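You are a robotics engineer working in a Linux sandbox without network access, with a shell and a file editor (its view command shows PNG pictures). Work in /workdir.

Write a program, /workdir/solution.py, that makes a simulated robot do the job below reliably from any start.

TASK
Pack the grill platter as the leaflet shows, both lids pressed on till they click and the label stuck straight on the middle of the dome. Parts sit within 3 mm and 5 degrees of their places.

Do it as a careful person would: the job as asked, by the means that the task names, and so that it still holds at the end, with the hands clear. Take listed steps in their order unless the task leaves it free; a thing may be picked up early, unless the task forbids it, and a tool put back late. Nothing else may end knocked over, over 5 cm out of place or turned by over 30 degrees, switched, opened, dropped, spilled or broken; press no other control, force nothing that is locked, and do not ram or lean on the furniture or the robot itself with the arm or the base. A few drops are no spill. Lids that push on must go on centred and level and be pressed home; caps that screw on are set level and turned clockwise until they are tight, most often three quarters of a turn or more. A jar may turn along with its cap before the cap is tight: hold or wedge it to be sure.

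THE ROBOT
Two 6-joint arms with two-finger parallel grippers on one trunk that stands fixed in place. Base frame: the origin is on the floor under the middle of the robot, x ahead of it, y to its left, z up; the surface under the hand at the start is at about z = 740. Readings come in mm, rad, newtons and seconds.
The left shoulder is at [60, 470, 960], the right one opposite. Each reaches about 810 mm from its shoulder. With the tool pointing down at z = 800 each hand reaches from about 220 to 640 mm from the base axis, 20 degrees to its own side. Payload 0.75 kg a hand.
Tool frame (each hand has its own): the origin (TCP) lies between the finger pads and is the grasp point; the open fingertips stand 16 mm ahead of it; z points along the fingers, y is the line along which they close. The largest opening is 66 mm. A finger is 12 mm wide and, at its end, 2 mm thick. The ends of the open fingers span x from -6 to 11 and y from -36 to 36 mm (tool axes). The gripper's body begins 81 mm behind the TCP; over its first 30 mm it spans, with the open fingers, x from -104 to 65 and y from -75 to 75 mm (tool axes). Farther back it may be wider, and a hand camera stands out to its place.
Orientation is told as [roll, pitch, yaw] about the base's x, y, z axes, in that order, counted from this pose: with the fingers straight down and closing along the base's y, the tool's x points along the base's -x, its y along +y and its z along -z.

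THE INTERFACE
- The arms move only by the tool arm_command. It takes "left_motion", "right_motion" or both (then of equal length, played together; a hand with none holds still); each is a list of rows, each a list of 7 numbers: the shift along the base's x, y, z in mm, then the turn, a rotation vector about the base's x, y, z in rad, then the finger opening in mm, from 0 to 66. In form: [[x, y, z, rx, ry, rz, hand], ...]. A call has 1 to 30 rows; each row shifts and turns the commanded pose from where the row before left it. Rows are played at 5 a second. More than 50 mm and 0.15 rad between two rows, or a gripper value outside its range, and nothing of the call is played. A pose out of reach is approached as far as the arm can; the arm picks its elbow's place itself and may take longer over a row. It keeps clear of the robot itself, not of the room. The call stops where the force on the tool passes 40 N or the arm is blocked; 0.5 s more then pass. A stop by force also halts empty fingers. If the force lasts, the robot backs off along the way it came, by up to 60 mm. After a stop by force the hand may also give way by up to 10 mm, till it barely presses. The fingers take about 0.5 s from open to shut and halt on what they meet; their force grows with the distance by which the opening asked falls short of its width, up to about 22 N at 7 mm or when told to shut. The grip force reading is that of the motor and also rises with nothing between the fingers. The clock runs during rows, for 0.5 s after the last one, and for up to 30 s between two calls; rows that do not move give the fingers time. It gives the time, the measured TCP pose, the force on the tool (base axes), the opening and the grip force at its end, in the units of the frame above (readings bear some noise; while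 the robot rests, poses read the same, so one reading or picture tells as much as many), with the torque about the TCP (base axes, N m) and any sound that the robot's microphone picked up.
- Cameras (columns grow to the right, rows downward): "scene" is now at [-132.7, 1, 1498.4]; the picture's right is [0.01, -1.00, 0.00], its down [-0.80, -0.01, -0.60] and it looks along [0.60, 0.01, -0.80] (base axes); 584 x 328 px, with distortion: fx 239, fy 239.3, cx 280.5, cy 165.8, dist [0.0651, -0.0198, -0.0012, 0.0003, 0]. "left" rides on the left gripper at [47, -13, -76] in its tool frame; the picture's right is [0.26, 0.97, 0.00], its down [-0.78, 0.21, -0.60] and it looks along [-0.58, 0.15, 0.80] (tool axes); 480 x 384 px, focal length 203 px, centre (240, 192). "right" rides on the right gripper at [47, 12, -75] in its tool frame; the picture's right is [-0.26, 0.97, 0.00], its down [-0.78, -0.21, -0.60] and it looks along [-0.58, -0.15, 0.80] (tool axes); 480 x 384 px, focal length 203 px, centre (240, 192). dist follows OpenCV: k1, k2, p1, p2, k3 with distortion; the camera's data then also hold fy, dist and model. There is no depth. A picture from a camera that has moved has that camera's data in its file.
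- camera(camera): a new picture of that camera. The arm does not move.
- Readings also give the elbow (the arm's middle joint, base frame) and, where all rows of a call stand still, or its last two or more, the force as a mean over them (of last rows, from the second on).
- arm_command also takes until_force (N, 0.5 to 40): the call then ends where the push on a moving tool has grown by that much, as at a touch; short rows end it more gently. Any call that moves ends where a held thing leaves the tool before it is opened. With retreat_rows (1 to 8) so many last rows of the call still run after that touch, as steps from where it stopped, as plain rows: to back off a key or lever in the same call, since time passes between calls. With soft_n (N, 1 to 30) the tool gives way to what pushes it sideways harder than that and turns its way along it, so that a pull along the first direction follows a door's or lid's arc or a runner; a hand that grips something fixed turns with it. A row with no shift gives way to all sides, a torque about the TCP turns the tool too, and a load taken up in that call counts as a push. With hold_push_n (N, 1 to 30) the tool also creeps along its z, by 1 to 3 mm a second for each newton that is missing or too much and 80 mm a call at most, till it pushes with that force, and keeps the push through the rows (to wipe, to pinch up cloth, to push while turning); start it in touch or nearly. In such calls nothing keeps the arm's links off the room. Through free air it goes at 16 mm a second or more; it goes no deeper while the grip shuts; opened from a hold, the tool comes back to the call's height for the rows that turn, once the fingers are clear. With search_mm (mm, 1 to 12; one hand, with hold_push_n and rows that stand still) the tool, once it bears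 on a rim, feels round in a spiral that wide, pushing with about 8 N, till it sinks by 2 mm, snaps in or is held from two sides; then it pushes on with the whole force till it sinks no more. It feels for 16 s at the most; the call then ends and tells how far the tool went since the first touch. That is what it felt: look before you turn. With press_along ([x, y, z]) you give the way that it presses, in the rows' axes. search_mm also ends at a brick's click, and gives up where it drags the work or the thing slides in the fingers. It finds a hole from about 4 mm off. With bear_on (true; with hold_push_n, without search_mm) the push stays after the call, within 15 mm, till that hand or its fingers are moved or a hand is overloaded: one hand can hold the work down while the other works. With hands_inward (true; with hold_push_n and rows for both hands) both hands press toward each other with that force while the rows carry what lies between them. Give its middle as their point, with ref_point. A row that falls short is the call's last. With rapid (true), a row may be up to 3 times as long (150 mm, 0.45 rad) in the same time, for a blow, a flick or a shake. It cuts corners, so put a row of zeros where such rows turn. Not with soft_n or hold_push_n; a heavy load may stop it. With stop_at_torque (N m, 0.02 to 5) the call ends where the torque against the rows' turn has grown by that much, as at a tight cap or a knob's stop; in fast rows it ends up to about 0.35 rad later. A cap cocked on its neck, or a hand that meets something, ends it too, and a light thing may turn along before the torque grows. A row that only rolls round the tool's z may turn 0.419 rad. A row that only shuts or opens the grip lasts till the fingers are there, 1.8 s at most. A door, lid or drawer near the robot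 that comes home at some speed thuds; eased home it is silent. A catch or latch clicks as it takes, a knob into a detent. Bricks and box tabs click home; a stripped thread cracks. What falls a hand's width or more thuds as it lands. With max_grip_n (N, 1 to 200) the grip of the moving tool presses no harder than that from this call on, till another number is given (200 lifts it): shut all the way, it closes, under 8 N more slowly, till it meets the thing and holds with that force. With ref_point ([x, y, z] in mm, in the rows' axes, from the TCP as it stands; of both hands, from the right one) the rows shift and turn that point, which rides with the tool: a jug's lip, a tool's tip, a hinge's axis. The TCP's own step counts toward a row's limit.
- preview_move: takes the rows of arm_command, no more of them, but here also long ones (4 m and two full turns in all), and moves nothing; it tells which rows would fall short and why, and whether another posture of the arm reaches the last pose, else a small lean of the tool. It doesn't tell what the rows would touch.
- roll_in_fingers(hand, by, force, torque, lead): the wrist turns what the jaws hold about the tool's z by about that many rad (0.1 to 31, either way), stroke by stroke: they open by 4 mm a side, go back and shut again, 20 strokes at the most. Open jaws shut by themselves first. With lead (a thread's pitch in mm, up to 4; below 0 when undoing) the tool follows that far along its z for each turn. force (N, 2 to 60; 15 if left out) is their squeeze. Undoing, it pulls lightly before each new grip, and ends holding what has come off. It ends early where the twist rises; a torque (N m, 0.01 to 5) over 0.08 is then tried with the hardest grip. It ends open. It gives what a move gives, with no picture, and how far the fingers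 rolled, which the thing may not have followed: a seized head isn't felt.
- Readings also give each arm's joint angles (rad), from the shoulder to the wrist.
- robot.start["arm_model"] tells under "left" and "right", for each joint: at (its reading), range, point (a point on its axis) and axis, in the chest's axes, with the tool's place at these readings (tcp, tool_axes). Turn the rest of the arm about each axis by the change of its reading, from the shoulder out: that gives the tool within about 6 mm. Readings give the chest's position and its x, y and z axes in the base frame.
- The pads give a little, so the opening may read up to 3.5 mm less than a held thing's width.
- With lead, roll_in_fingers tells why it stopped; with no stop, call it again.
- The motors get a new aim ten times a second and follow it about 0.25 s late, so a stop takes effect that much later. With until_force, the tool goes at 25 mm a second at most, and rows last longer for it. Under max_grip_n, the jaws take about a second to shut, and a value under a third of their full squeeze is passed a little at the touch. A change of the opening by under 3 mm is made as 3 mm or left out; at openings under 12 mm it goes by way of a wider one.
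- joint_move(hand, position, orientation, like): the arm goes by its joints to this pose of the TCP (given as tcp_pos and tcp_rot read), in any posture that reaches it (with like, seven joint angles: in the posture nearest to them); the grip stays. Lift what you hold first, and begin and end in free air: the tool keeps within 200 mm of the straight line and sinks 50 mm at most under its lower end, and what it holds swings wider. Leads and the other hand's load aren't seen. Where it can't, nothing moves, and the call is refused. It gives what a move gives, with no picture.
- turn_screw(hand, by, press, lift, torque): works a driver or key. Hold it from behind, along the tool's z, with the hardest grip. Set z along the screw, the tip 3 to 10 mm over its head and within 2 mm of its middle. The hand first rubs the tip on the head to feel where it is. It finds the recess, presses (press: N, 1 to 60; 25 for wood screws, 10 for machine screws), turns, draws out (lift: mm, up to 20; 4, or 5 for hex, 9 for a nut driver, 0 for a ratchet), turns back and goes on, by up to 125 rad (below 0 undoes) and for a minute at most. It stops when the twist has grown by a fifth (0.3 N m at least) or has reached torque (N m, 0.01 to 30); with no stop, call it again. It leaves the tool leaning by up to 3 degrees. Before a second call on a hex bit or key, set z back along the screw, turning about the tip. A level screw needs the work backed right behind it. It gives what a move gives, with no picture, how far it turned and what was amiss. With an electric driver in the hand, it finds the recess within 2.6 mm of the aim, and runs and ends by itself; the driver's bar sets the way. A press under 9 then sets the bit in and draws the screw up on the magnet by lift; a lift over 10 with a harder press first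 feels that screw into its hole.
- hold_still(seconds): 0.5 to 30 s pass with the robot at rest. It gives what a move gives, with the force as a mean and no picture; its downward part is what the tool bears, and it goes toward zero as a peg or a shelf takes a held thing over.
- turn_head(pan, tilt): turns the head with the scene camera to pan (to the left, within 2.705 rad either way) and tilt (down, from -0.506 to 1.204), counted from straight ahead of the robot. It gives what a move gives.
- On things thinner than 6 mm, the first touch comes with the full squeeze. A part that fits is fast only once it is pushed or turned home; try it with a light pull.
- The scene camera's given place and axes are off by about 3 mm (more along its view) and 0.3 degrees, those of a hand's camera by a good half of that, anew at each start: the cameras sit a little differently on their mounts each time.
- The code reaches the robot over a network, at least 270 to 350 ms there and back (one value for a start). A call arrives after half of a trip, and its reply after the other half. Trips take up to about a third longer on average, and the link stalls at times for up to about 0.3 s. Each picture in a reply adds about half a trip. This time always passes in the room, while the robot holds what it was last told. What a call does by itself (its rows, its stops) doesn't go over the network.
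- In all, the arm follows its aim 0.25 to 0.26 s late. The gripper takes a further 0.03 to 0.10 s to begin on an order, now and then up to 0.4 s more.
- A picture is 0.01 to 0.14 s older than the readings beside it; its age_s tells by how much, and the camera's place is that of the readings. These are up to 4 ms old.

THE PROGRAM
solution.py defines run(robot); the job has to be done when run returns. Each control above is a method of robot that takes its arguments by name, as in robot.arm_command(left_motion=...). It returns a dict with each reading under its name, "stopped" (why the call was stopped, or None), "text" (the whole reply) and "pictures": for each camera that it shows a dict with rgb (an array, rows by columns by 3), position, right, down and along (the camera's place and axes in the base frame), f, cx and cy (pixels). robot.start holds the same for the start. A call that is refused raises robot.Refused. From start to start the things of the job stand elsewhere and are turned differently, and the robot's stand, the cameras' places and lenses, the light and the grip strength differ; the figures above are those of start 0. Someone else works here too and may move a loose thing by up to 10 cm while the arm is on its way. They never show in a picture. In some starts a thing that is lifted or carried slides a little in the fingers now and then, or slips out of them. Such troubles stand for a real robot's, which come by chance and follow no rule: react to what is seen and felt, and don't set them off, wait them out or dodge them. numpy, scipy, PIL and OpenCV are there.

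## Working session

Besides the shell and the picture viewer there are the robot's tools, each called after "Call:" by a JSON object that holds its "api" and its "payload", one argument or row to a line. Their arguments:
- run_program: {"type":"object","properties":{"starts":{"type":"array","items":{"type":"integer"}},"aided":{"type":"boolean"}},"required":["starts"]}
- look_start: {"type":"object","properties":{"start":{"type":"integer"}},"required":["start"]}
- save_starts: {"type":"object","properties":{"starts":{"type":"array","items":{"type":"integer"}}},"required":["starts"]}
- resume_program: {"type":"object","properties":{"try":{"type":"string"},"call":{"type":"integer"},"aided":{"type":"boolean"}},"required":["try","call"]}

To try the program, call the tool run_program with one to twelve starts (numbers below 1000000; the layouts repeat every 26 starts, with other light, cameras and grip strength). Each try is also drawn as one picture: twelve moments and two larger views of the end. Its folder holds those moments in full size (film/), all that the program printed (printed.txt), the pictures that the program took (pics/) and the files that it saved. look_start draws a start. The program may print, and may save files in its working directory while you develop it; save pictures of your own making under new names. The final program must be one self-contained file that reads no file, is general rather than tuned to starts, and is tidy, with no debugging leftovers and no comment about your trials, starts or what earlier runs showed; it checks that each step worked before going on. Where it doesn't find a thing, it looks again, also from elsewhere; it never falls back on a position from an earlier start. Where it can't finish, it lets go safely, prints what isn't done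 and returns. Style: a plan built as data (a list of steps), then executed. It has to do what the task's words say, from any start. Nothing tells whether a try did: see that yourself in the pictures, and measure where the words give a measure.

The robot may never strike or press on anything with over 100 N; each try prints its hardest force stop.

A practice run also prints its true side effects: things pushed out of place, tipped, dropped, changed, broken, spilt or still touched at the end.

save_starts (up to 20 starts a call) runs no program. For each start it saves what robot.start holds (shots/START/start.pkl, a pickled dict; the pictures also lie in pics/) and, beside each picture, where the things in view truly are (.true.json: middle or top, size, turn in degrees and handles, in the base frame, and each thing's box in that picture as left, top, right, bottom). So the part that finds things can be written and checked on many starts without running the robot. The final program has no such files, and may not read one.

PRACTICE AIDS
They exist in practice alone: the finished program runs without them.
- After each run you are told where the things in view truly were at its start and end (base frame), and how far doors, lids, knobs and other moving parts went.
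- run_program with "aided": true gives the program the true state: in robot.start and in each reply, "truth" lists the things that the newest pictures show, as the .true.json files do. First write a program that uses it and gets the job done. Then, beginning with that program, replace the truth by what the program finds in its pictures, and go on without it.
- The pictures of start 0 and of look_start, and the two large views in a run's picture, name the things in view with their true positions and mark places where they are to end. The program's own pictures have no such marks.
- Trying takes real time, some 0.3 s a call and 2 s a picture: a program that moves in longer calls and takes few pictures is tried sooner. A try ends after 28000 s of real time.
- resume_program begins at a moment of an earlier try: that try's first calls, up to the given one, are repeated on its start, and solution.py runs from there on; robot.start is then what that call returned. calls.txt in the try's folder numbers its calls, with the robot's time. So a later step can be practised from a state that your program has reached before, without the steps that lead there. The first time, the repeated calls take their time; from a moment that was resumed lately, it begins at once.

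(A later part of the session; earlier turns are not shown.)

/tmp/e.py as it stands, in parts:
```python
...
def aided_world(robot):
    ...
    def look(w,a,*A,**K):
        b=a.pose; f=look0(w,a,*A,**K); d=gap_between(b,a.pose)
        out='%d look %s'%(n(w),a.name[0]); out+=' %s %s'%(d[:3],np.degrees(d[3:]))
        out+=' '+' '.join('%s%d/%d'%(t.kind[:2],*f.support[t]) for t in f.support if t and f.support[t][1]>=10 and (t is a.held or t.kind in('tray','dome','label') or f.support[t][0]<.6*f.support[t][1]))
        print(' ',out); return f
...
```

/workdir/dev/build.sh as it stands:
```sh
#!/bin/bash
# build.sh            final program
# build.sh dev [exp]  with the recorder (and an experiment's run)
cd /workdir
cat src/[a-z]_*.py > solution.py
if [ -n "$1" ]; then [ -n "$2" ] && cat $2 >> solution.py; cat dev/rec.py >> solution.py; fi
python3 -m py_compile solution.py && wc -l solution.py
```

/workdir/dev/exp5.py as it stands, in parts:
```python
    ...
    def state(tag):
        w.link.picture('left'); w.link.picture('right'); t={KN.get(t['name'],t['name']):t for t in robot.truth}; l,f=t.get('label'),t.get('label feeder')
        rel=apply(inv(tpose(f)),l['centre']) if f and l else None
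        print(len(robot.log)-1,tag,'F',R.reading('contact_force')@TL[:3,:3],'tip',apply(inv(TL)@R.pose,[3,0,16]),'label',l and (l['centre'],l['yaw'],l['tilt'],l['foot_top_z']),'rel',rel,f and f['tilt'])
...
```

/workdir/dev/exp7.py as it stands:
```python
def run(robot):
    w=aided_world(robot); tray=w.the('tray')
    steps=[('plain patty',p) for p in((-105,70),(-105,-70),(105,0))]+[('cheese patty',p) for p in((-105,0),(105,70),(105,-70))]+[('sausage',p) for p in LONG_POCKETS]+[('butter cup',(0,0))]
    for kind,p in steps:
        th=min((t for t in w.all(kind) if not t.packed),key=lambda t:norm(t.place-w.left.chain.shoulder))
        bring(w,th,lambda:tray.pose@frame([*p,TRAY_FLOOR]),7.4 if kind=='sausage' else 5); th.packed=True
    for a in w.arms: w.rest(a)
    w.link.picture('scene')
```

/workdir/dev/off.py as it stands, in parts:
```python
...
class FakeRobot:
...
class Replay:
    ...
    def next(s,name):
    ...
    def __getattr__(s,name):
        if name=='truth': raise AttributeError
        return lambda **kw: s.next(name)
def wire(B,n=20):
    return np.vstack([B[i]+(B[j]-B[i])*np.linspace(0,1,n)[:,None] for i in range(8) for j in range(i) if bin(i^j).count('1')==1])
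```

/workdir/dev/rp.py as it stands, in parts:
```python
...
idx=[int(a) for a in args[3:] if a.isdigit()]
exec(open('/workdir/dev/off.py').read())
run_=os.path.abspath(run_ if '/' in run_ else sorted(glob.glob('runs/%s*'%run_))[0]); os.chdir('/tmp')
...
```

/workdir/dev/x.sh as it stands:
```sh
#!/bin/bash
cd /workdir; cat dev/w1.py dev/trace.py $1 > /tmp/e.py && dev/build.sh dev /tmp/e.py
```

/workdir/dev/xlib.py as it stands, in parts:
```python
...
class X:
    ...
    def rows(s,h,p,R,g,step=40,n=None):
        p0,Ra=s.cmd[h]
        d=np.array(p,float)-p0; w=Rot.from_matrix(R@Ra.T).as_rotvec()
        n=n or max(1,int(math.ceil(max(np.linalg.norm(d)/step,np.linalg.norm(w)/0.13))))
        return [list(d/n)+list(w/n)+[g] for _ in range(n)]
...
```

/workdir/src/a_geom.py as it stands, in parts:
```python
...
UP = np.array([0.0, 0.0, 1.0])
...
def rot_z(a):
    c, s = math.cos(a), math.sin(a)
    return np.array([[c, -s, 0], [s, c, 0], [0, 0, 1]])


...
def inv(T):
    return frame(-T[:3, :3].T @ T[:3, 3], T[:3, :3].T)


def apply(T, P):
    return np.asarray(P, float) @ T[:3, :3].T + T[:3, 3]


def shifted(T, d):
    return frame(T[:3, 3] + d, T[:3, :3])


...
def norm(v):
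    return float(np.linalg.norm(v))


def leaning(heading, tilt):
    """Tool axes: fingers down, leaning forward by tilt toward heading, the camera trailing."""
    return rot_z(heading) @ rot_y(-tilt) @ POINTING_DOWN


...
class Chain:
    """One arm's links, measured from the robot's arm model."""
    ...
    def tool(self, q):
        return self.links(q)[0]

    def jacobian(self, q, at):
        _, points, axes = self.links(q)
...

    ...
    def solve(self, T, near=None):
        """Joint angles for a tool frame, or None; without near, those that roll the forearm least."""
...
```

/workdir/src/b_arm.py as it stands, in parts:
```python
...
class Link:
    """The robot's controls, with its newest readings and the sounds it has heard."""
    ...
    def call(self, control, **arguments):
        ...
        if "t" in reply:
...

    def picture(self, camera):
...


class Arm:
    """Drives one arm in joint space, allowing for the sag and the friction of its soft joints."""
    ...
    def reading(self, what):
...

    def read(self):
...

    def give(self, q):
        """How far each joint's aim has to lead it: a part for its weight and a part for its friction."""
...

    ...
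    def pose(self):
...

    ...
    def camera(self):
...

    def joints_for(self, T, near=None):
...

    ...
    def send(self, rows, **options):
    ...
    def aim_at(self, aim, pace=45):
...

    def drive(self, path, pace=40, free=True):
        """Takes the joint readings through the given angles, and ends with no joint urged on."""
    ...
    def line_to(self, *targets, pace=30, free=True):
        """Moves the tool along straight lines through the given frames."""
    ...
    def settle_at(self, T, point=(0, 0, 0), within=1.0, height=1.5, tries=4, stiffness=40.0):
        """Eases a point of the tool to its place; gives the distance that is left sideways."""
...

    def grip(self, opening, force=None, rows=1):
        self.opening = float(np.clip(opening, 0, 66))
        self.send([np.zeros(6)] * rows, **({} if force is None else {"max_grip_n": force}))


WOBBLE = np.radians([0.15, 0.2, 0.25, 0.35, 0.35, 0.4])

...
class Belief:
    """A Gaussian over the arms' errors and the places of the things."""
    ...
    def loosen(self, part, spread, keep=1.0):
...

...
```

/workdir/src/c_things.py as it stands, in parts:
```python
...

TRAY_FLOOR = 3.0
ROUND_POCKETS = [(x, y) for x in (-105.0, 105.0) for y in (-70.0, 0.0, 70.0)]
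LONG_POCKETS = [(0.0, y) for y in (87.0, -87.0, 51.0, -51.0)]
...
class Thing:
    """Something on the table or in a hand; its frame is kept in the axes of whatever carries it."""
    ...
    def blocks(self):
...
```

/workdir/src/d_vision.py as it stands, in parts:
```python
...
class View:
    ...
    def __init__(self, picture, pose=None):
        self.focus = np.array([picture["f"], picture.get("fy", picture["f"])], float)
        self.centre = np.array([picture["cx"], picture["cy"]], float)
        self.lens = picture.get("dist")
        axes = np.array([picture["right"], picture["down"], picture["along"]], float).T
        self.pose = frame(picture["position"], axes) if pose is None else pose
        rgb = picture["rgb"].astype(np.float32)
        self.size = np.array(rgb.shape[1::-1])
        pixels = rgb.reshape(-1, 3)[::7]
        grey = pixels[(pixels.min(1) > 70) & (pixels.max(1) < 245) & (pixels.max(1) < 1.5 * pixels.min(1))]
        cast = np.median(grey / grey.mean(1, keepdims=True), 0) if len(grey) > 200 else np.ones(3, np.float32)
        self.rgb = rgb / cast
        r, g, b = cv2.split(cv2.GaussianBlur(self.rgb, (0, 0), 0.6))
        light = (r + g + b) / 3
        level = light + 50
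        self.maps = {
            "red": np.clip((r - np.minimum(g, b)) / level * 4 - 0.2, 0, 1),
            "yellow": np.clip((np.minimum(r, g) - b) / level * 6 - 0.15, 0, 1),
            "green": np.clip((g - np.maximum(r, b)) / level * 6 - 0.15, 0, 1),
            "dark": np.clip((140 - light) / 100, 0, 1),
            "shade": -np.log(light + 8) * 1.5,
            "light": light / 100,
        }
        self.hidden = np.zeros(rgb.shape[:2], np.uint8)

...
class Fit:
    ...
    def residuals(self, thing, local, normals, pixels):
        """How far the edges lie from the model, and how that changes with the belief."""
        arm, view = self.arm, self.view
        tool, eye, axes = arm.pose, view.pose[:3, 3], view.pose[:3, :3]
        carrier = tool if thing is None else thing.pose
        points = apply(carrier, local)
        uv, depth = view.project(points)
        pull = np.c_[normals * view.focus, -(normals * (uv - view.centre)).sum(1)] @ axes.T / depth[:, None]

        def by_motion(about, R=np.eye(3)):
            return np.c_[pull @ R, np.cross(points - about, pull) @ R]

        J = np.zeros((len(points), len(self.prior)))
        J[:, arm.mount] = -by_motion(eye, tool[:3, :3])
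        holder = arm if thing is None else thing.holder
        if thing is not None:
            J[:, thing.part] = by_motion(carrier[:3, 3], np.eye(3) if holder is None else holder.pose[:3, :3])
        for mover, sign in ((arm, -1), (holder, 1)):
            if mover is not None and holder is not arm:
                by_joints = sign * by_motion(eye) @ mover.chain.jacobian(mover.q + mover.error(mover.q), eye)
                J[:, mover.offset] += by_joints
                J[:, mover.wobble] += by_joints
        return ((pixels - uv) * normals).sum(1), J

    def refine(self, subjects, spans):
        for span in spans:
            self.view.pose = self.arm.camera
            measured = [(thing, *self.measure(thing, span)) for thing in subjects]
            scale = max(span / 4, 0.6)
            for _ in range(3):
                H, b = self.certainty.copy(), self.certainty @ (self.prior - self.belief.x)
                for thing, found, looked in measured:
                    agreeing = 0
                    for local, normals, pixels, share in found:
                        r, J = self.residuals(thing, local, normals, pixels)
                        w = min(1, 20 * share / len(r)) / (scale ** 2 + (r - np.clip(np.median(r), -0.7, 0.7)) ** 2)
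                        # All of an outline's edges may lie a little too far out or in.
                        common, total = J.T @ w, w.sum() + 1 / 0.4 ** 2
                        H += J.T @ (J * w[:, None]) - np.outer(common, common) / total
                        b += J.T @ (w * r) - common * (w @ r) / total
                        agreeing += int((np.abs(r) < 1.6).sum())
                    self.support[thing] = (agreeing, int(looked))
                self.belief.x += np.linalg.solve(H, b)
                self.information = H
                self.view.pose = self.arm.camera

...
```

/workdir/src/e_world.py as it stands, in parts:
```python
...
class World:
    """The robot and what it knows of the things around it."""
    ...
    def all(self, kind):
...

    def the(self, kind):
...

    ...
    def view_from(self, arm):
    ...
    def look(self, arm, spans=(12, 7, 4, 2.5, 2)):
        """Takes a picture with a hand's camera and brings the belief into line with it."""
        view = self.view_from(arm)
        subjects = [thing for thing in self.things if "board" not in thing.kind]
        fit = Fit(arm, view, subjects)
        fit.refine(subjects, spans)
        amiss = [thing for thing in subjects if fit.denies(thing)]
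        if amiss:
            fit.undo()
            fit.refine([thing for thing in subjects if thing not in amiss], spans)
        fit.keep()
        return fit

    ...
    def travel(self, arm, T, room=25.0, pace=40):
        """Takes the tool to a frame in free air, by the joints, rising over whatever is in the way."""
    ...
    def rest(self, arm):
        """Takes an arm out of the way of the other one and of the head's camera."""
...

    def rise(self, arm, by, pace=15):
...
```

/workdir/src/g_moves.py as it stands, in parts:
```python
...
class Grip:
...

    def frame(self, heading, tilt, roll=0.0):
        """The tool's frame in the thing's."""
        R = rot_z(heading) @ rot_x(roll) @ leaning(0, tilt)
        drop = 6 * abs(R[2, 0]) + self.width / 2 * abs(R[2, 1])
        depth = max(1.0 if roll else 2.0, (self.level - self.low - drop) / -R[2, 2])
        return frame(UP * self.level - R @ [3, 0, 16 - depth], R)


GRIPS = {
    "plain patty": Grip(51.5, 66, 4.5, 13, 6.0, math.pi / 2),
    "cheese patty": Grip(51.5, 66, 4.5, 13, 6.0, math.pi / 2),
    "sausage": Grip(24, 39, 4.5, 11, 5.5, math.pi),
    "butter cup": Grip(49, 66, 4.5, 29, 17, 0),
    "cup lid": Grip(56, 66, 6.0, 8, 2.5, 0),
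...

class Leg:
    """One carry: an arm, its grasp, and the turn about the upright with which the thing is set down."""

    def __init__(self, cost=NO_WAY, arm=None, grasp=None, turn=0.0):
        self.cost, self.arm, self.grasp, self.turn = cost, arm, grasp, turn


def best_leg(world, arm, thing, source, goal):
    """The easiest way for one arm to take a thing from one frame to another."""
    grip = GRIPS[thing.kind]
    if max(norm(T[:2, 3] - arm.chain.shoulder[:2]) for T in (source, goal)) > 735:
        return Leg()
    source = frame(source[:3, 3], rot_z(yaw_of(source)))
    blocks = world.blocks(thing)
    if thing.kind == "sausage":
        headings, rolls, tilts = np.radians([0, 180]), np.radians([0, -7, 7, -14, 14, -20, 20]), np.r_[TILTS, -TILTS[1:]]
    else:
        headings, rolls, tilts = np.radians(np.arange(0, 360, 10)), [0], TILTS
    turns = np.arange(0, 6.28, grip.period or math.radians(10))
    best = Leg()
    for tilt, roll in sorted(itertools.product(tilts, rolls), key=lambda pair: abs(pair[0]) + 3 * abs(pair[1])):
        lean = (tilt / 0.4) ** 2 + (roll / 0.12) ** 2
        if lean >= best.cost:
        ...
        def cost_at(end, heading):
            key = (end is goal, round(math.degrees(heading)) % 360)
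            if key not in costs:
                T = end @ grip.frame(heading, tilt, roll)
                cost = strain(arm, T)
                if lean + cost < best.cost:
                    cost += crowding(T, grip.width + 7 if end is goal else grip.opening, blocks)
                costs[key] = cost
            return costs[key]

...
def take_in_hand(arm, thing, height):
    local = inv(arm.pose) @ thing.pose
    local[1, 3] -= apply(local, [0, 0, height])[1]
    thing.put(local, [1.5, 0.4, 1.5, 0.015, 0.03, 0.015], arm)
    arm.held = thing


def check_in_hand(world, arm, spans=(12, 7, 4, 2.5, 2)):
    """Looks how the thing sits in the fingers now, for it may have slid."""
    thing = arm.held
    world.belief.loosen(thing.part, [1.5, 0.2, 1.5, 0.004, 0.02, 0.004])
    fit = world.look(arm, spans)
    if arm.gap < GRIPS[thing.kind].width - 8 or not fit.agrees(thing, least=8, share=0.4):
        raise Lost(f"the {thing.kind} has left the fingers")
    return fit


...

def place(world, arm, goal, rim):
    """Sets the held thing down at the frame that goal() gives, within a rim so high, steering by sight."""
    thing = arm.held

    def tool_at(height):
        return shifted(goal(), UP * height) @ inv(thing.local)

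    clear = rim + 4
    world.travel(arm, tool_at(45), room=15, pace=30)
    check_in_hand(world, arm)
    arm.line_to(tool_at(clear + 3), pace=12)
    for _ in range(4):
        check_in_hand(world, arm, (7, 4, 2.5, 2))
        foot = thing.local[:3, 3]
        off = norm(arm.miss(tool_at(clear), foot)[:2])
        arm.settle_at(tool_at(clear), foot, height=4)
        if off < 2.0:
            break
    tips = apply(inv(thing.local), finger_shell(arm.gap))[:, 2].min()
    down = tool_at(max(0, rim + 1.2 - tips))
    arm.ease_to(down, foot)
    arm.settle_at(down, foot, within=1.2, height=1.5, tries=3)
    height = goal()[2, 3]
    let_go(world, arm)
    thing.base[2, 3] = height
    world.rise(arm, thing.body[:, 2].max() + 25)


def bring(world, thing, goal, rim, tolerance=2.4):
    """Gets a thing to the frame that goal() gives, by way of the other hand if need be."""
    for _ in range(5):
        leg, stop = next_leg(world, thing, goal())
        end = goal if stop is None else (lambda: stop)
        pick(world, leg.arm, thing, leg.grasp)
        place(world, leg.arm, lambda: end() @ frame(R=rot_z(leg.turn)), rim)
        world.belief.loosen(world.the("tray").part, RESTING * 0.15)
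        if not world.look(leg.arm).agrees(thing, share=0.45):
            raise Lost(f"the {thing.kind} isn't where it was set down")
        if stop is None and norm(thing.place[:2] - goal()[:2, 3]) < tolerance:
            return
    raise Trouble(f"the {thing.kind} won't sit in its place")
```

View /workdir/pics/m.png

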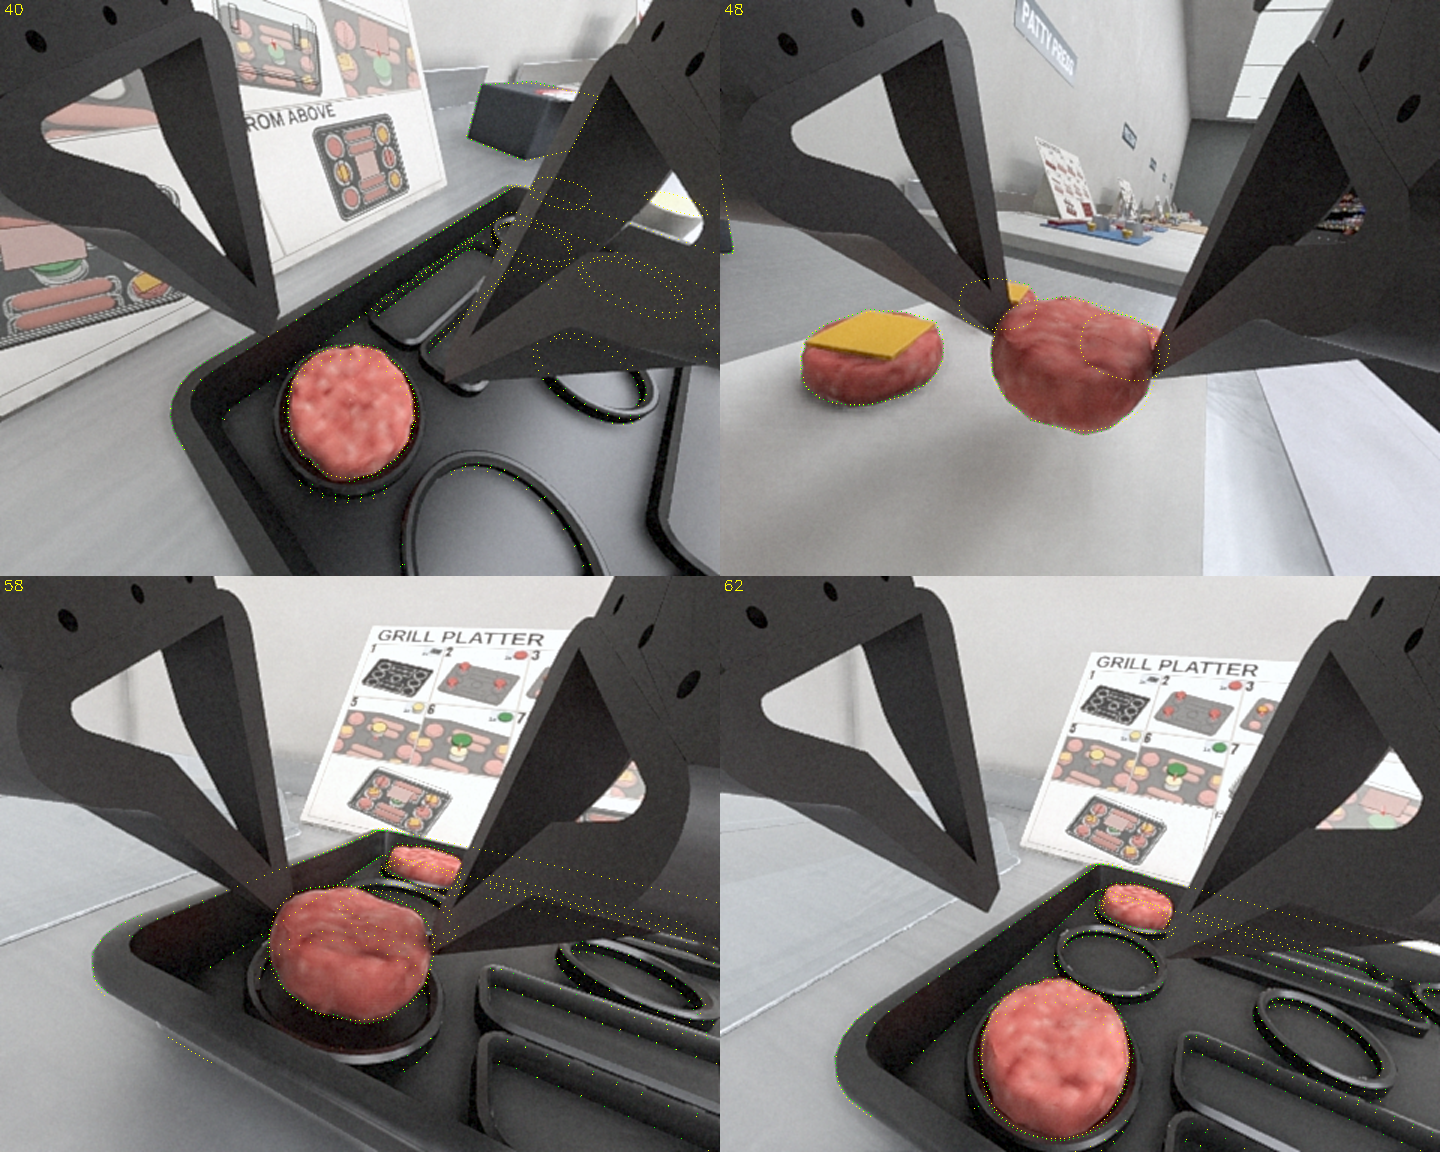

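```bash
cd /workdir && python3 - <<'E'
p='src/d_vision.py'; s=open(p).read()
a=s.index("        level = light + 50"); b=s.index('            "dark": np')
s=s[:a]+'''        self.maps = {
            "red": (r - np.minimum(g, b)) / 70,
            "yellow": (np.minimum(r, g) - b) / 35,
            "green": (g - np.maximum(r, b)) / 35,
'''+s[b:]
s=s.replace("        return ((pixels - uv) * normals).sum(1), J\n","        return ((pixels - uv) * normals).sum(1), J, view.focus[0] / depth\n")
s=s.replace('''                        r, J = self.residuals(thing, local, normals, pixels)
                        w = min(1, 20 * share / len(r)) / (scale ** 2 + (r - np.clip(np.median(r), -0.7, 0.7)) ** 2)
''','''                        r, J, zoom = self.residuals(thing, local, normals, pixels)
                        rough = zoom * (0.55 if thing is not None and thing.colour == "red" else 0.1)
                        stray = r - np.clip(np.median(r), -0.7, 0.7)
                        w = min(1, 20 * share / len(r)) / (scale ** 2 + rough ** 2 + stray ** 2)
''').replace("(np.abs(r) < 1.6).sum()","(np.abs(r) < np.hypot(1.6, 2.2 * rough)).sum()")
open(p,'w').write(s)
E
dev/x.sh dev/exp7.py; python3 dev/rp.py 020 2 1.5 48 62; grep -E "look|DONE|held" /tmp/trace.txt | cut -c1-120 | tail -18
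```

```text
1268 solution.py
replay diverged at 27 camera arm_command
  6 look l [ -0.8  -4.8   0.9] [ -0.1  -1.8  -2.8] tr885/935
  8 look l [ -0.2  -0.1  -0.1] [  0.1  -0.1   0.1] tr570/631
  11 look r [ -1.6   1.0   0.2] [  1.0   0.7  -1.3] tr54/59
  13 look r [  0.7  -1.9  -0.7] [  0.2  -0.1   0.0] tr396/498
  17 look l [  0.4  -0.3  -0.0] [ -0.3   0.2  -0.0] 
  19 look l [ -0.5  -0.4   0.1] [ -0.1   0.1  -0.1] 
```

```bash
cd /workdir && python3 - <<'E'
p='dev/off.py'; s=open(p).read()
s=s.replace("        return lambda **kw: s.next(name)\n","""        def kind(n,kw):
            if n!='arm_command': return n
            m=np.array(kw.get('left_motion') or kw.get('right_motion')); return 'move' if np.abs(m[:,:6]).max()>0 else 'grip'
        def f(**kw):
            k=kind(name,kw); peek=lambda: kind(*s.full[len(s.log)][:2]) if len(s.log)<len(s.full) else None
            if k=='move' and peek() not in('move',None): return s.last
            skipped=False
            while k!='move' and peek()=='move': s.last=s.next('arm_command'); skipped=True
            rep=s.next(name)
            if 't' in rep: s.last=rep
            elif skipped: rep=dict(s.last,pictures=rep['pictures'])
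            return rep
        return f
""")
open(p,'w').write(s)
E
python3 dev/rp.py 020 2 1.5 48 62; grep -E "look|DONE|held" /tmp/trace.txt | cut -c1-120 | tail -14
```

```text
replay diverged at 60 arm_command camera
  19 look l [ -0.5  -0.4   0.1] [ -0.1   0.1  -0.1] 
  27 look l [  0.1  -0.2   0.2] [ -0.0  -0.0   0.0] pl83/83
   held gap 48.4 [ -1.9   0.5   1.8] [ -0.9  -0.3   0.3] truth [ -0.9   1.1] z773 yaw -93 tilt 0
  29 look l [ -2.0   3.7  -2.7] [  0.1   0.2  -0.6] tr174/194 pl83/84
  31 look l [ -0.3   0.6  -0.7] [ -0.0  -0.1  -0.0] tr159/193 pl83/83
  40 look l [ -0.8   0.3  -0.1] [ -0.0   0.2   0.1] tr215/255
40 DONE plain patty off [ -0.4  -0.6  -0.0] truth [  0.0   0.6] z744 yaw -91 tilt 0
  42 look l [ -2.1  -2.1   3.1] [ -0.4   0.0  -0.2] 
  44 look l [ -1.5   0.0  -0.2] [  0.2   0.1  -0.3] 
  48 look l [ -0.2  -0.1   0.0] [  0.0   0.1  -0.0] pl78/82
   held gap 48.4 [  0.2   0.1   2.8] [ -0.0  -0.1   0.3] truth [ -0.3   1.6] z780 yaw -92 tilt 1
  51 look l [  1.4  -1.5  -0.2] [  0.2  -0.5   0.2] tr261/317 pl75/86
  53 look l [  0.2  -0.1  -0.8] [  0.1  -0.0   0.0] tr197/239 pl86/86
  58 look l [ -0.2   0.3  -0.1] [  0.1  -0.0  -0.0] tr209/239 pl85/85
```

Call:
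{"api": "run_program", "payload": {
  "starts": [1],
  "aided": true
}}

```text
start 1: the program ran to its end; ended at 161 s after 64 calls; force stops 0; side effects: platter tray is still touched; picture: runs/021_start1/film.png
truly, at the start (base frame, mm): platter tray middle [514.0, 201.0, 753.0], turned -90.0 degrees; plain patty middle [313.0, -83.0, 757.0], turned -92.0 degrees; cheese-topped patty middle [403.0, -87.0, 758.0], turned -92.0 degrees; plain patty middle [310.0, -168.0, 757.0], turned -92.0 degrees; cheese-topped patty middle [400.0, -172.0, 758.0], turned -92.0 degrees; plain patty middle [306.0, -253.0, 757.0], turned -92.0 degrees; cheese-topped patty middle [396.0, -257.0, 758.0], turned -92.0 degrees; beef sausage middle [267.0, 219.0, 759.0], turned -86.0 degrees; beef sausage middle [277.0, 80.0, 759.0], turned -86.0 degrees; beef sausage middle [317.0, 223.0, 759.0], turned -86.0 degrees; beef sausage middle [327.0, 83.0, 759.0], turned -86.0 degrees; butter cup middle [516.0, -17.0, 756.0], turned -109.0 degrees; platter label middle [666.0, -174.0, 815.0], turned -103.0 degrees; cup lid middle [604.0, -26.0, 745.0], turned -72.0 degrees; clear dome lid middle [469.0, 549.0, 771.0], turned 7.0 degrees; sausage board middle [297.0, 151.0, 744.0], turned -86.0 degrees
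truly, at the end (base frame, mm): platter tray middle [512.0, 202.0, 753.0], turned -91.0 degrees; plain patty middle [582.0, 306.0, 753.0], turned -91.0 degrees; cheese-topped patty middle [403.0, -87.0, 758.0], turned -92.0 degrees; plain patty middle [441.0, 307.0, 753.0], turned -1.0 degrees; cheese-topped patty middle [400.0, -172.0, 758.0], turned -92.0 degrees; plain patty middle [306.0, -253.0, 757.0], turned -92.0 degrees; cheese-topped patty middle [396.0, -257.0, 758.0], turned -92.0 degrees; beef sausage middle [267.0, 219.0, 759.0], turned -86.0 degrees; beef sausage middle [277.0, 80.0, 759.0], turned -86.0 degrees; beef sausage middle [317.0, 223.0, 759.0], turned -86.0 degrees; beef sausage middle [327.0, 83.0, 759.0], turned -86.0 degrees; butter cup middle [516.0, -17.0, 756.0], turned -109.0 degrees; platter label middle [666.0, -174.0, 815.0], turned -103.0 degrees; cup lid middle [604.0, -26.0, 745.0], turned -72.0 degrees; clear dome lid middle [469.0, 549.0, 771.0], turned 7.0 degrees; sausage board middle [297.0, 151.0, 744.0], turned -86.0 degrees
Traceback (most recent call last):
  File "solution.py", line 1266, in run
    try: _run(r)
         ~~~~^^^
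  File "solution.py", line 1241, in run
    bring(w,th,lambda:tray.pose@frame([*p,TRAY_FLOOR]),7.4 if kind=='sausage' else 5); th.packed=True
    ~~~~~^^^^^^^^^^^^^^^^^^^^^^^^^^^^^^^^^^^^^^^^^^^^^^^^^^^^^^^^^^^^^^^^^^^^^^^^^^^^
  File "solution.py", line 1233, in bring1
    bring0(w,th,goal,*A,**K); print(n(w),'DONE',th.kind,'off',th.place-goal()[:3,3],err(w,th))
    ~~~~~~^^^^^^^^^^^^^^^^^^
  File "solution.py", line 1169, in bring
    pick(world, leg.arm, thing, leg.grasp)
    ~~~~^^^^^^^^^^^^^^^^^^^^^^^^^^^^^^^^^^
  File "solution.py", line 1228, in pick1
    T=th.pose@G; print(n(w),'PICK',a.name,th.kind,th.place,'tilt %.0f'%np.degrees(tilt_of(T)),'stretch %.3f'%a.chain.stretch(T)); pick0(w,a,th,G)
                                                                                                                                  ~~~~~^^^^^^^^^^
  File "solution.py", line 1098, in pick
    raise Lost(f"the fingers shut to {arm.gap:.0f} mm on the {thing.kind}")
<run_path>.Lost: the fingers shut to 63 mm on the plain patty
```

```bash
cd /workdir && cat > dev/calls.py <<'E'
import pickle,sys,glob,numpy as np
run=sys.argv[1]; run=run if '/' in run else sorted(glob.glob('runs/%s*'%run))[0]
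log=pickle.load(open(run+'/log.pkl','rb')); lo,hi=int(sys.argv[2]),int(sys.argv[3])
for i,(n,kw,r) in enumerate(log):
    if lo<=i<=hi and 't' in r:
        a='right' if 'right_motion' in kw else 'left'; m=kw.get(a+'_motion',[[0]*7])
        extra=[l for l in r['text'].splitlines() if not l.startswith(('left','right','t:','chest','head'))]
        print(i,n[:4],a[0],len(m),'%.0f'%m[-1][-1],r[a+'_tcp_pos'],r[a+'_finger_gap'],r[a+'_gripper_force'],r[a+'_contact_force'],{k:v for k,v in kw.items() if 'motion' not in k} or '',*extra)
E
tail -22 runs/021_start1/trace.txt | cut -c1-130; python3 dev/calls.py 021 54 64
```

```text
33 PICK left plain patty [309.8 -168.3 748.0] tilt 37 stretch 0.933
  35 look l [ -2.9  -1.5   2.6] [ -0.1   0.2  -0.4] 
  37 look l [ -1.0  -0.3   0.3] [  0.1   0.0  -0.1] 
    38 ease [  2.6   2.5   0.0] -> [ -0.3   1.4  -3.3] 1.0deg
    39 ease [ -0.3   1.4 -29.1] -> [  0.8   0.1   0.8] 1.3deg
  42 look l [ -0.1  -0.1   0.3] [ -0.0   0.1   0.0] pl73/81
   held gap 48.4 [ -1.6  -0.1   0.8] [  0.4  -2.0   0.1] truth [  0.3   1.1] z779 yaw -92 tilt 0
  45 look l [  2.1  -1.1   0.1] [  0.2  -0.6   0.2] tr243/301 pl73/81
  47 look l [  0.4   0.1  -0.7] [  0.1  -0.0   0.1] tr188/231 pl79/79
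    48 ease [ -0.5  -1.0   0.0] -> [  0.5  -0.1   0.9] 0.9deg
    49 ease [  0.5  -0.1  -9.3] -> [  1.5  -0.6   0.6] 1.0deg
    50 ease [  1.5  -0.6   0.0] -> [  1.2  -0.5  -0.2] 1.1deg
    51 ease [  1.2  -0.5   0.0] -> [  1.1  -0.3  -0.2] 1.0deg
  54 look l [  0.3  -0.4  -0.1] [ -0.1  -0.0  -0.2] tr348/393
54 PICK left plain patty [440.8 304.7 743.0] tilt 0 stretch 0.687
  56 look l [  0.9   0.1  -0.6] [ -0.1  -0.1  -0.3] tr199/218
  58 look l [  0.3   0.0  -0.7] [ -0.0   0.1  -0.0] tr180/204
    59 ease [ -2.9   0.7   0.0] -> [ -0.1  -0.3   0.0] 0.5deg
    60 ease [ -0.1  -0.3 -26.2] -> [  0.6  -0.7  -2.0] 1.1deg
    61 ease [  0.6  -0.7  -2.0] -> [ -2.2   0.8  -2.0] 0.3deg
    62 ease [ -2.2   0.8  -2.0] -> [ -1.5   0.5  -1.4] 0.3deg
    63 ease [ -1.5   0.5  -1.4] -> [ -0.6   0.1  -0.5] 0.2deg
55 arm_ l 27 66 [440.6, 312.5, 830.8] 65.9 0.1 [-0.9, -0.7, -0.4] 
57 arm_ l 9 66 [444.2, 309.0, 792.1] 65.9 0.0 [3.2, 0.1, -0.9] 
59 arm_ l 6 66 [441.6, 309.8, 792.1] 65.9 0.0 [0.7, -1.4, -1.4] 
60 arm_ l 7 66 [441.1, 310.3, 767.8] 65.9 0.0 [-4.1, 1.9, 0.9] 
61 arm_ l 6 66 [443.8, 309.0, 767.8] 65.9 0.1 [1.1, -1.3, -0.6] 
62 arm_ l 6 66 [443.1, 309.3, 767.1] 65.9 0.1 [2.0, -1.8, 0.0] 
63 arm_ l 6 66 [442.2, 309.7, 766.2] 65.9 0.1 [2.2, -1.6, -0.7] 
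64 arm_ l 3 0 [442.0, 308.9, 766.3] 63.2 4.4 [2.8, -1.0, 0.1] {'max_grip_n': 4.5}
```

```bash
cd /workdir && cat > dev/exp9.py <<'E'
def run(robot):
    w=aided_world(robot); tray=w.the('tray'); a=w.left; out=[]
    for name,p,z,tilt in (('floor',(-105,0),3,0),('ring',(-105,-39.7),8,0),('slot',(0,-69),10.4,0),('table',(-205,-130),0,0),('floor',(0,0),3,0.6),('floor',(0,0),3,0.15)):
        R=leaning(-0.5,tilt); corner=np.array([9 if tilt else 3,0,16]); T=lambda h:frame(apply(tray.pose,[*p,z+h])-R@corner,R)
        a.opening=50; w.travel(a,T(50)); w.look(a); a.line_to(T(15),pace=15); w.look(a); a.grip(0,200,rows=3); a.settle_at(T(6),corner)
        zs=[]
        for h in (-4,):
            a.drive([a.joints_for(T(h),a.q)],free=False); zs.append(apply(a.pose,corner)[2]-740)
        base=a.aim.copy(); play=a.give(a.q)[1]
        for push in (12,12) if tilt!=0.15 else (12,12,12,12,12):
            st=a.send([[0,0,-push,0,0,0]]+[np.zeros(6)]*3); zs.append(apply(a.pose,corner)[2]-740)
            if tilt==0.15: print('   ',apply(a.pose,corner),a.reading('mean force'),a.reading('moment'),st,(a.q-base)*1000)
        a.send([[0,0,12,0,0,0]]*(2 if tilt!=0.15 else 5))
        print(name,tilt,z,np.array(zs)); w.rise(a,40)
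E
dev/x.sh dev/exp9.py
```

```text
1274 solution.py
```

Call:
{"api": "run_program", "payload": {
  "starts": [1],
  "aided": true
}}

```text
start 1: the program ran to its end; ended at 201 s after 90 calls; force stops 2, the hardest at 47 N; side effects: none; picture: runs/022_start1/film.png
truly, at the start (base frame, mm): platter tray middle [514.0, 201.0, 753.0], turned -90.0 degrees; plain patty middle [313.0, -83.0, 757.0], turned -92.0 degrees; cheese-topped patty middle [403.0, -87.0, 758.0], turned -92.0 degrees; plain patty middle [310.0, -168.0, 757.0], turned -92.0 degrees; cheese-topped patty middle [400.0, -172.0, 758.0], turned -92.0 degrees; plain patty middle [306.0, -253.0, 757.0], turned -92.0 degrees; cheese-topped patty middle [396.0, -257.0, 758.0], turned -92.0 degrees; beef sausage middle [267.0, 219.0, 759.0], turned -86.0 degrees; beef sausage middle [277.0, 80.0, 759.0], turned -86.0 degrees; beef sausage middle [317.0, 223.0, 759.0], turned -86.0 degrees; beef sausage middle [327.0, 83.0, 759.0], turned -86.0 degrees; butter cup middle [516.0, -17.0, 756.0], turned -109.0 degrees; platter label middle [666.0, -174.0, 815.0], turned -103.0 degrees; cup lid middle [604.0, -26.0, 745.0], turned -72.0 degrees; clear dome lid middle [469.0, 549.0, 771.0], turned 7.0 degrees; sausage board middle [297.0, 151.0, 744.0], turned -86.0 degrees
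truly, at the end (base frame, mm): platter tray middle [554.0, 177.0, 753.0], turned -89.0 degrees; plain patty middle [313.0, -83.0, 757.0], turned -92.0 degrees; cheese-topped patty middle [403.0, -87.0, 758.0], turned -92.0 degrees; plain patty middle [310.0, -168.0, 757.0], turned -92.0 degrees; cheese-topped patty middle [400.0, -172.0, 758.0], turned -92.0 degrees; plain patty middle [306.0, -253.0, 757.0], turned -92.0 degrees; cheese-topped patty middle [396.0, -257.0, 758.0], turned -92.0 degrees; beef sausage middle [267.0, 219.0, 759.0], turned -86.0 degrees; beef sausage middle [277.0, 80.0, 759.0], turned -86.0 degrees; beef sausage middle [317.0, 223.0, 759.0], turned -86.0 degrees; beef sausage middle [327.0, 83.0, 759.0], turned -86.0 degrees; butter cup middle [516.0, -17.0, 756.0], turned -109.0 degrees; platter label middle [666.0, -174.0, 815.0], turned -103.0 degrees; cup lid middle [604.0, -26.0, 745.0], turned -72.0 degrees; clear dome lid middle [470.0, 553.0, 771.0], turned 7.0 degrees; leaflet middle [781.0, 270.0, 873.0], turned -88.0 degrees
floor 0 3 [  2.8   2.9   2.6]
ring 0 8 [  9.6   9.5   9.4]
slot 0 10.4 [ 12.8  12.7  12.8]
table 0 0 [ -2.0  -1.8  -2.1]
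floor 0.6 3 [  3.9   3.7   3.7]
    [517.5 199.1 743.5] [ -4.1   2.5   8.3] [  0.1   0.2  -0.0] None [  3.7  -4.5   7.9   2.3  15.0   3.3]
    [521.9 196.4 743.5] [ -9.6   6.2  19.5] [  0.1   0.2   0.1] None [  4.6  -0.1   1.4  -0.3  -1.7   7.6]
    [526.5 193.7 743.3] [-12.0   7.2  26.2] [  0.2   0.3  -0.0] None [  4.3   3.0  -1.1   0.3 -25.6   5.5]
    [532.2 190.4 743.1] [-14.0   8.9  33.2] [  0.2   0.3   0.0] None [  3.9  10.6 -12.3   0.5 -44.0   5.5]
    [538.6 186.2 743.7] [-12.6   6.6  36.9] [ -0.0  -0.1  -0.0] stopped in row 3 (left hand): the force on the tool passed its limit at 47 N (the readings are from after the stop); the commanded pose is now the measured one [  3.4  18.9 -26.7   4.7 -63.2   2.5]
floor 0.15 3 [  3.4   3.5   3.5   3.3   3.1   3.7]
```

```bash
cd /workdir
cat > dev/t16.py <<'E'
exec(open('dev/off.py').read())
st=pickle.load(open('shots/1/start.pkl','rb')); link=Link(FakeRobot(st)); a=Arm(link,'left',Belief())
log=pickle.load(open('runs/022_start1/log.pkl','rb')); rows=[]; prev=None
for i,(n,kw,r) in enumerate(log):
    if 't' not in r: continue
    m=kw.get('left_motion'); q0=a.q.copy(); link.readings=r; a.read()
    if m and len(m)==4 and m[0][2]==-12 and not r['stopped']:
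        if prev!=i-1: aim=a.chain.tool(q0+a.give(q0)[0]+[0,0.007,0,0,0,0]); qa=q0
        aim=shifted(aim,[0,0,-12]); qa=a.chain.solve(aim,qa); prev=i
        tau=a.chain.jacobian(a.q,a.chain.tool(a.q)[:3,3]).T@np.r_[a.reading('mean force')/1000,a.reading('moment')]
        lead=qa-a.q-a.give(a.q)[0]; rows.append((lead,tau)); print(i,lead*1000,tau,a.reading('mean force'))
L=np.array([r[0] for r in rows]); T=np.array([r[1] for r in rows])
print([np.round(np.polyfit(L[:,j],-T[:,j],1),2).tolist() for j in range(6)])
E
python3 dev/t16.py
```

```text
24 [ -0.5  31.4   0.9   0.8 -12.0  -1.1] [ -0.2  -5.0   0.3  -0.0   2.2   0.0] [ -8.7   3.4  14.6]
25 [ -0.5  54.0   3.2   1.7 -15.6  -3.8] [ -0.1  -9.3  -1.0  -0.0   2.9   0.0] [-11.4   4.3  24.9]
37 [  0.4  32.0   2.1  -0.1 -11.0   0.2] [  0.1  -5.3  -0.0   0.0   1.9  -0.0] [ -7.9   2.9  15.7]
38 [  0.6  57.6   2.9   0.6 -16.1  -0.0] [  0.1  -9.5  -0.8   0.1   2.7   0.1] [-11.9   4.4  26.6]
48 [ -0.5  30.7   1.9   3.1  -9.7  -0.4] [ -0.2  -5.7  -1.2  -0.0   1.2   0.0] [ -4.5   3.4  14.4]
49 [  0.2  54.4   4.5   1.3 -18.4   1.2] [ -0.1 -10.1  -1.7  -0.0   2.5   0.0] [ -9.2   6.5  25.9]
60 [  0.0  42.6  -3.9   1.5 -25.4  -1.5] [ -0.8  -7.7   0.9  -0.3   3.1   0.0] [-11.2   4.6  31.6]
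73 [  0.5  29.7  -2.0 -15.5   2.3  16.2] [ -0.7  -5.4  -0.8  -0.0   0.1  -0.0] [ -6.0   4.9  13.2]
74 [  1.0  50.4   2.4 -129.7   1.1 133.4] [ -0.4  -8.9  -2.0  -0.0  -0.4   0.0] [ -8.5   5.7  20.5]
84 [ -0.4  30.4  -0.8   2.9  -9.6  -2.3] [ -0.0  -3.3  -0.4   0.0   0.9  -0.0] [ -4.1   2.5   8.3]
85 [ -1.4  50.2   4.6   5.7 -15.7  -6.9] [ -0.3  -8.1  -1.1  -0.0   1.9   0.0] [ -9.6   6.2  19.5]
86 [ -1.1  72.0   4.1   5.3 -13.8  -5.1] [ -0.1 -11.2  -2.1   0.0   2.2  -0.0] [-12.0   7.2  26.2]
87 [ -0.7  90.3  10.7   5.3 -16.3  -5.4] [ -0.4 -14.8  -3.4  -0.0   2.2   0.0] [-14.0   8.9  33.2]
[[58.2, 0.25], [164.17, 0.11], [269.59, 0.39], [0.02, 0.03], [131.68, -0.19], [0.1, -0.01]]
```

```bash
cd /workdir && python3 - <<'E'
p='src/b_arm.py'; s=open(p).read()
s=s.replace('''    def grip(self, opening''','''    def press(self, T, point, force):
        """Bears straight down with a point of the tool, giving each joint just its share of the load."""
        q = self.joints_for(T, self.q)
        torque = self.chain.jacobian(q, apply(self.chain.tool(q), point))[:3].T @ UP * -force / 1000
        sag, play = self.give(q)
        lead = torque / JOINT_STIFFNESS + play * np.tanh(torque / 1.5)
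        return self.send(self.aim_at(q + sag + lead, 5) + [np.zeros(6)] * 3)

    def grip(self, opening''')
s=s.replace("WOBBLE = np","JOINT_STIFFNESS = np.array([170, 170, 270, 140, 140, 140])\nWOBBLE = np")
open(p,'w').write(s)
p='src/e_world.py'; s=open(p).read()
s=s.replace('''        view = self.view_from(arm)
        subjects''','''        return self.fit_to(arm, self.view_from(arm), spans)

    def fit_to(self, arm, view, spans):
        subjects''')
open(p,'w').write(s)
p='src/d_vision.py'; s=open(p).read()
s=s.replace("w.sum() + 1 / 0.4 ** 2","w.sum() + 1 / (0.4 ** 2 + np.mean(rough) ** 2)")
open(p,'w').write(s)
p='src/g_moves.py'; s=open(p).read()
a=s.index("    thing = arm.held\n    world.belief.loosen(thing.part, [1.5"); b=s.index("    if arm.gap < GRIPS")
s=s[:a]+'''    thing, belief = arm.held, world.belief
    view = world.view_from(arm)
    before, x, cov = thing.local, belief.x.copy(), belief.cov.copy()
    belief.loosen(thing.part, [4, 0.3, 4, 0.01, 0.06, 0.01])
    fit = world.fit_to(arm, view, spans)
    if np.linalg.norm(apply(thing.local, thing.body) - apply(before, thing.body), axis=1).mean() < 2.5:
        belief.x, belief.cov = x, cov
        belief.loosen(thing.part, [0.25, 0.1, 0.25, 0.002, 0.006, 0.002])
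        fit = world.fit_to(arm, view, spans)
'''+s[b:]
s=s.replace("[1.5, 0.4, 1.5, 0.015, 0.03, 0.015]","[0.7, 0.4, 0.7, 0.01, 0.02, 0.01]")
s=s.replace("def frame(self, heading, tilt, roll=0.0):\n        \"\"\"The tool's frame in the thing's.\"\"\"","def frame(self, heading, tilt, roll, rim):\n        \"\"\"The tool's frame in the thing's, with the fingertips over any rim that stands round it.\"\"\"")
s=s.replace('''        depth = max(1.0 if roll else 2.0, (self.level - self.low - drop) / -R[2, 2])
        return frame(UP * self.level - R @ [3, 0, 16 - depth], R)''','''        depth = max(1.0 if roll else 2.0, (self.level - self.low - drop) / -R[2, 2])
        lowest = self.level - drop + depth * R[2, 2]
        return frame(UP * (self.level + max(0, rim + 1.2 - lowest)) - R @ [3, 0, 16 - depth], R)''')
s=s.replace("grip.frame(heading, tilt, roll)","grip.frame(heading, tilt, roll, rim)")
s=s.replace("    blocks = world.blocks(thing)\n    if thing.kind ==","    blocks, rim = world.blocks(thing), rim_around(world, thing, source)\n    if thing.kind ==")
s=s.replace('''class Leg:''','''def rim_around(world, thing, T):
    """The height of the pocket's rim that stands round a thing at that frame, if any."""
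    x, y, z = apply(inv(world.the("tray").pose), T[:3, 3])
    if abs(x) > 150 or abs(y) > 110 or z > TRAY_FLOOR + 3:
        return -10.0
    return SLOT_RIM if thing.kind == "sausage" else RING_RIM


class Leg:''')
s=s.replace("def place(world, arm, goal, rim):","def place(world, arm, goal, clear=3.0):").replace("    clear = rim + 4\n","    rim = rim_around(world, thing, goal())\n    clear += max(rim, 4)\n")
s=s.replace(", within a rim so high, steering by sight.",", steering by the hand's camera.")
s=s.replace("def bring(world, thing, goal, rim, tolerance=2.4):","def bring(world, thing, goal, tolerance=2.6, clear=3.0):").replace("rot_z(leg.turn)), rim)","rot_z(leg.turn)), clear)")
s=s.replace("6.0, math.pi / 2","6.5, math.pi / 2").replace("11, 5.5, math.pi","11, 6.0, math.pi")
open(p,'w').write(s)
p='src/c_things.py'; s=open(p).read()
s=s.replace("TRAY_FLOOR = 3.0\n","TRAY_FLOOR, RING_RIM, SLOT_RIM = 3.0, 6.6, 9.8\n")
open(p,'w').write(s)
E
cat > dev/exp7.py <<'E'
def run(robot):
    w=aided_world(robot); tray=w.the('tray')
    steps=[('plain patty',p) for p in((-105,70),(-105,-70),(105,0))]+[('cheese patty',p) for p in((-105,0),(105,70),(105,-70))]+[('sausage',p) for p in LONG_POCKETS]+[('butter cup',(0,0))]
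    for kind,p in steps:
        th=min((t for t in w.all(kind) if not t.packed),key=lambda t:norm(t.place-w.left.chain.shoulder))
        bring(w,th,lambda:tray.pose@frame([*p,TRAY_FLOOR])); th.packed=True
    for a in w.arms: w.rest(a)
    w.link.picture('scene'); save(w)
E
cat >> dev/w1.py <<'E'
def save(w,fn='state.pkl'):
    """dev only: keep the belief for resume_program"""
    d=dict(x=w.belief.x,cov=w.belief.cov,arms={a.name:{k:v for k,v in a.__dict__.items() if k not in('link','belief','chain','held')} for a in w.arms},chains={a.name:a.chain.__dict__ for a in w.arms},
      things=[(t.kind,t.part,t.base,t.holder and t.holder.name,t.packed) for t in w.things])
    pickle.dump(d,open(fn,'wb')); print('saved at log',len(w.link.robot.log)-1,'t',w.link.readings['t'])
def load(robot,blob):
    import base64,zlib
    d=pickle.loads(zlib.decompress(base64.b64decode(blob))); w=World.__new__(World); w.link=Link(robot); w.belief=Belief(); w.things=[]
    for n in('left','right'):
        a=Arm.__new__(Arm); a.__dict__.update(d['arms'][n]); a.link,a.belief,a.held=w.link,w.belief,None; a.chain=Chain.__new__(Chain); a.chain.__dict__.update(d['chains'][n]); setattr(w,n,a)
    w.arms=(w.left,w.right)
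    for kind,part,base,holder,packed in d['things']:
        t=Thing(kind,w.belief); t.part,t.base,t.packed=part,base,packed; t.holder=holder and getattr(w,holder); w.things.append(t)
        if t.holder: t.holder.held=t
    w.belief.x,w.belief.cov=d['x'],d['cov']; w.link.call('hold_still',seconds=0.5)
    for a in w.arms: a.read()
    return w
E
cat > dev/x.sh <<'E'
#!/bin/bash
# x.sh exp [state.pkl]
cd /workdir; cat dev/w1.py dev/trace.py $1 > /tmp/e.py
[ -n "$2" ] && python3 -c "import zlib,base64;print('BLOB=%r'%base64.b64encode(zlib.compress(open('$2','rb').read())))" >> /tmp/e.py
dev/build.sh dev /tmp/e.py
E
dev/x.sh dev/exp7.py
```

```text
1312 solution.py
```

Call:
{"api": "run_program", "payload": {
  "starts": [11],
  "aided": true
}}

```text
start 11: the program ran to its end; ended at 114 s after 43 calls; force stops 0; side effects: sausage board is still touched; picture: runs/023_start11/film.png
truly, at the start (base frame, mm): platter tray middle [519.0, 38.0, 753.0], turned -90.0 degrees; plain patty middle [341.0, -219.0, 757.0], turned -88.0 degrees; cheese-topped patty middle [431.0, -216.0, 758.0], turned -88.0 degrees; plain patty middle [344.0, -304.0, 757.0], turned -88.0 degrees; cheese-topped patty middle [434.0, -301.0, 758.0], turned -88.0 degrees; plain patty middle [348.0, -389.0, 757.0], turned -88.0 degrees; cheese-topped patty middle [437.0, -385.0, 758.0], turned -88.0 degrees; beef sausage middle [307.0, 152.0, 759.0], turned -91.0 degrees; beef sausage middle [306.0, 12.0, 759.0], turned -91.0 degrees; beef sausage middle [357.0, 151.0, 759.0], turned -91.0 degrees; beef sausage middle [356.0, 11.0, 759.0], turned -91.0 degrees; butter cup middle [549.0, -192.0, 756.0], turned -86.0 degrees; platter label middle [542.0, -336.0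, 815.0], turned -83.0 degrees; cup lid middle [644.0, -207.0, 745.0], turned -102.0 degrees; clear dome lid middle [503.0, 411.0, 771.0], turned 0.0 degrees; sausage board middle [332.0, 81.0, 744.0], turned -91.0 degrees
truly, at the end (base frame, mm): platter tray middle [519.0, 38.0, 753.0], turned -90.0 degrees; plain patty middle [270.0, -89.0, 749.0], turned -89.0 degrees; cheese-topped patty middle [431.0, -216.0, 758.0], turned -88.0 degrees; plain patty middle [344.0, -304.0, 757.0], turned -88.0 degrees; cheese-topped patty middle [434.0, -301.0, 758.0], turned -88.0 degrees; plain patty middle [348.0, -389.0, 757.0], turned -88.0 degrees; cheese-topped patty middle [437.0, -385.0, 758.0], turned -88.0 degrees; beef sausage middle [307.0, 149.0, 759.0], turned -90.0 degrees; beef sausage middle [307.0, 9.0, 759.0], turned -90.0 degrees; beef sausage middle [357.0, 9.0, 759.0], turned -90.0 degrees; butter cup middle [549.0, -192.0, 756.0], turned -86.0 degrees; platter label middle [542.0, -336.0, 815.0], turned -83.0 degrees; cup lid middle [644.0, -207.0, 745.0], turned -102.0 degrees; clear dome lid middle [503.0, 411.0, 771.0], turned 0.0 degrees; sausage board middle [332.0, 79.0, 744.0], turned -90.0 degrees; patty board middle [389.0, -302.0, 744.0], turned -88.0 degrees
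Traceback (most recent call last):
  File "solution.py", line 1310, in run
    try: _run(r)
         ~~~~^^^
  File "solution.py", line 1285, in run
    bring(w,th,lambda:tray.pose@frame([*p,TRAY_FLOOR])); th.packed=True
    ~~~~~^^^^^^^^^^^^^^^^^^^^^^^^^^^^^^^^^^^^^^^^^^^^^^
  File "solution.py", line 1277, in bring1
    bring0(w,th,goal,*A,**K); print(n(w),'DONE',th.kind,'off',th.place-goal()[:3,3],err(w,th))
    ~~~~~~^^^^^^^^^^^^^^^^^^
  File "solution.py", line 1196, in bring
    pick(world, leg.arm, thing, leg.grasp)
    ~~~~^^^^^^^^^^^^^^^^^^^^^^^^^^^^^^^^^^
  File "solution.py", line 1272, in pick1
    T=th.pose@G; print(n(w),'PICK',a.name,th.kind,th.place,'tilt %.0f'%np.degrees(tilt_of(T)),'stretch %.3f'%a.chain.stretch(T)); pick0(w,a,th,G)
                                                                                                                                  ~~~~~^^^^^^^^^^
  File "solution.py", line 1115, in pick
    raise Trouble(f"the fingers didn't get round the {thing.kind}")
<run_path>.Trouble: the fingers didn't get round the plain patty
```

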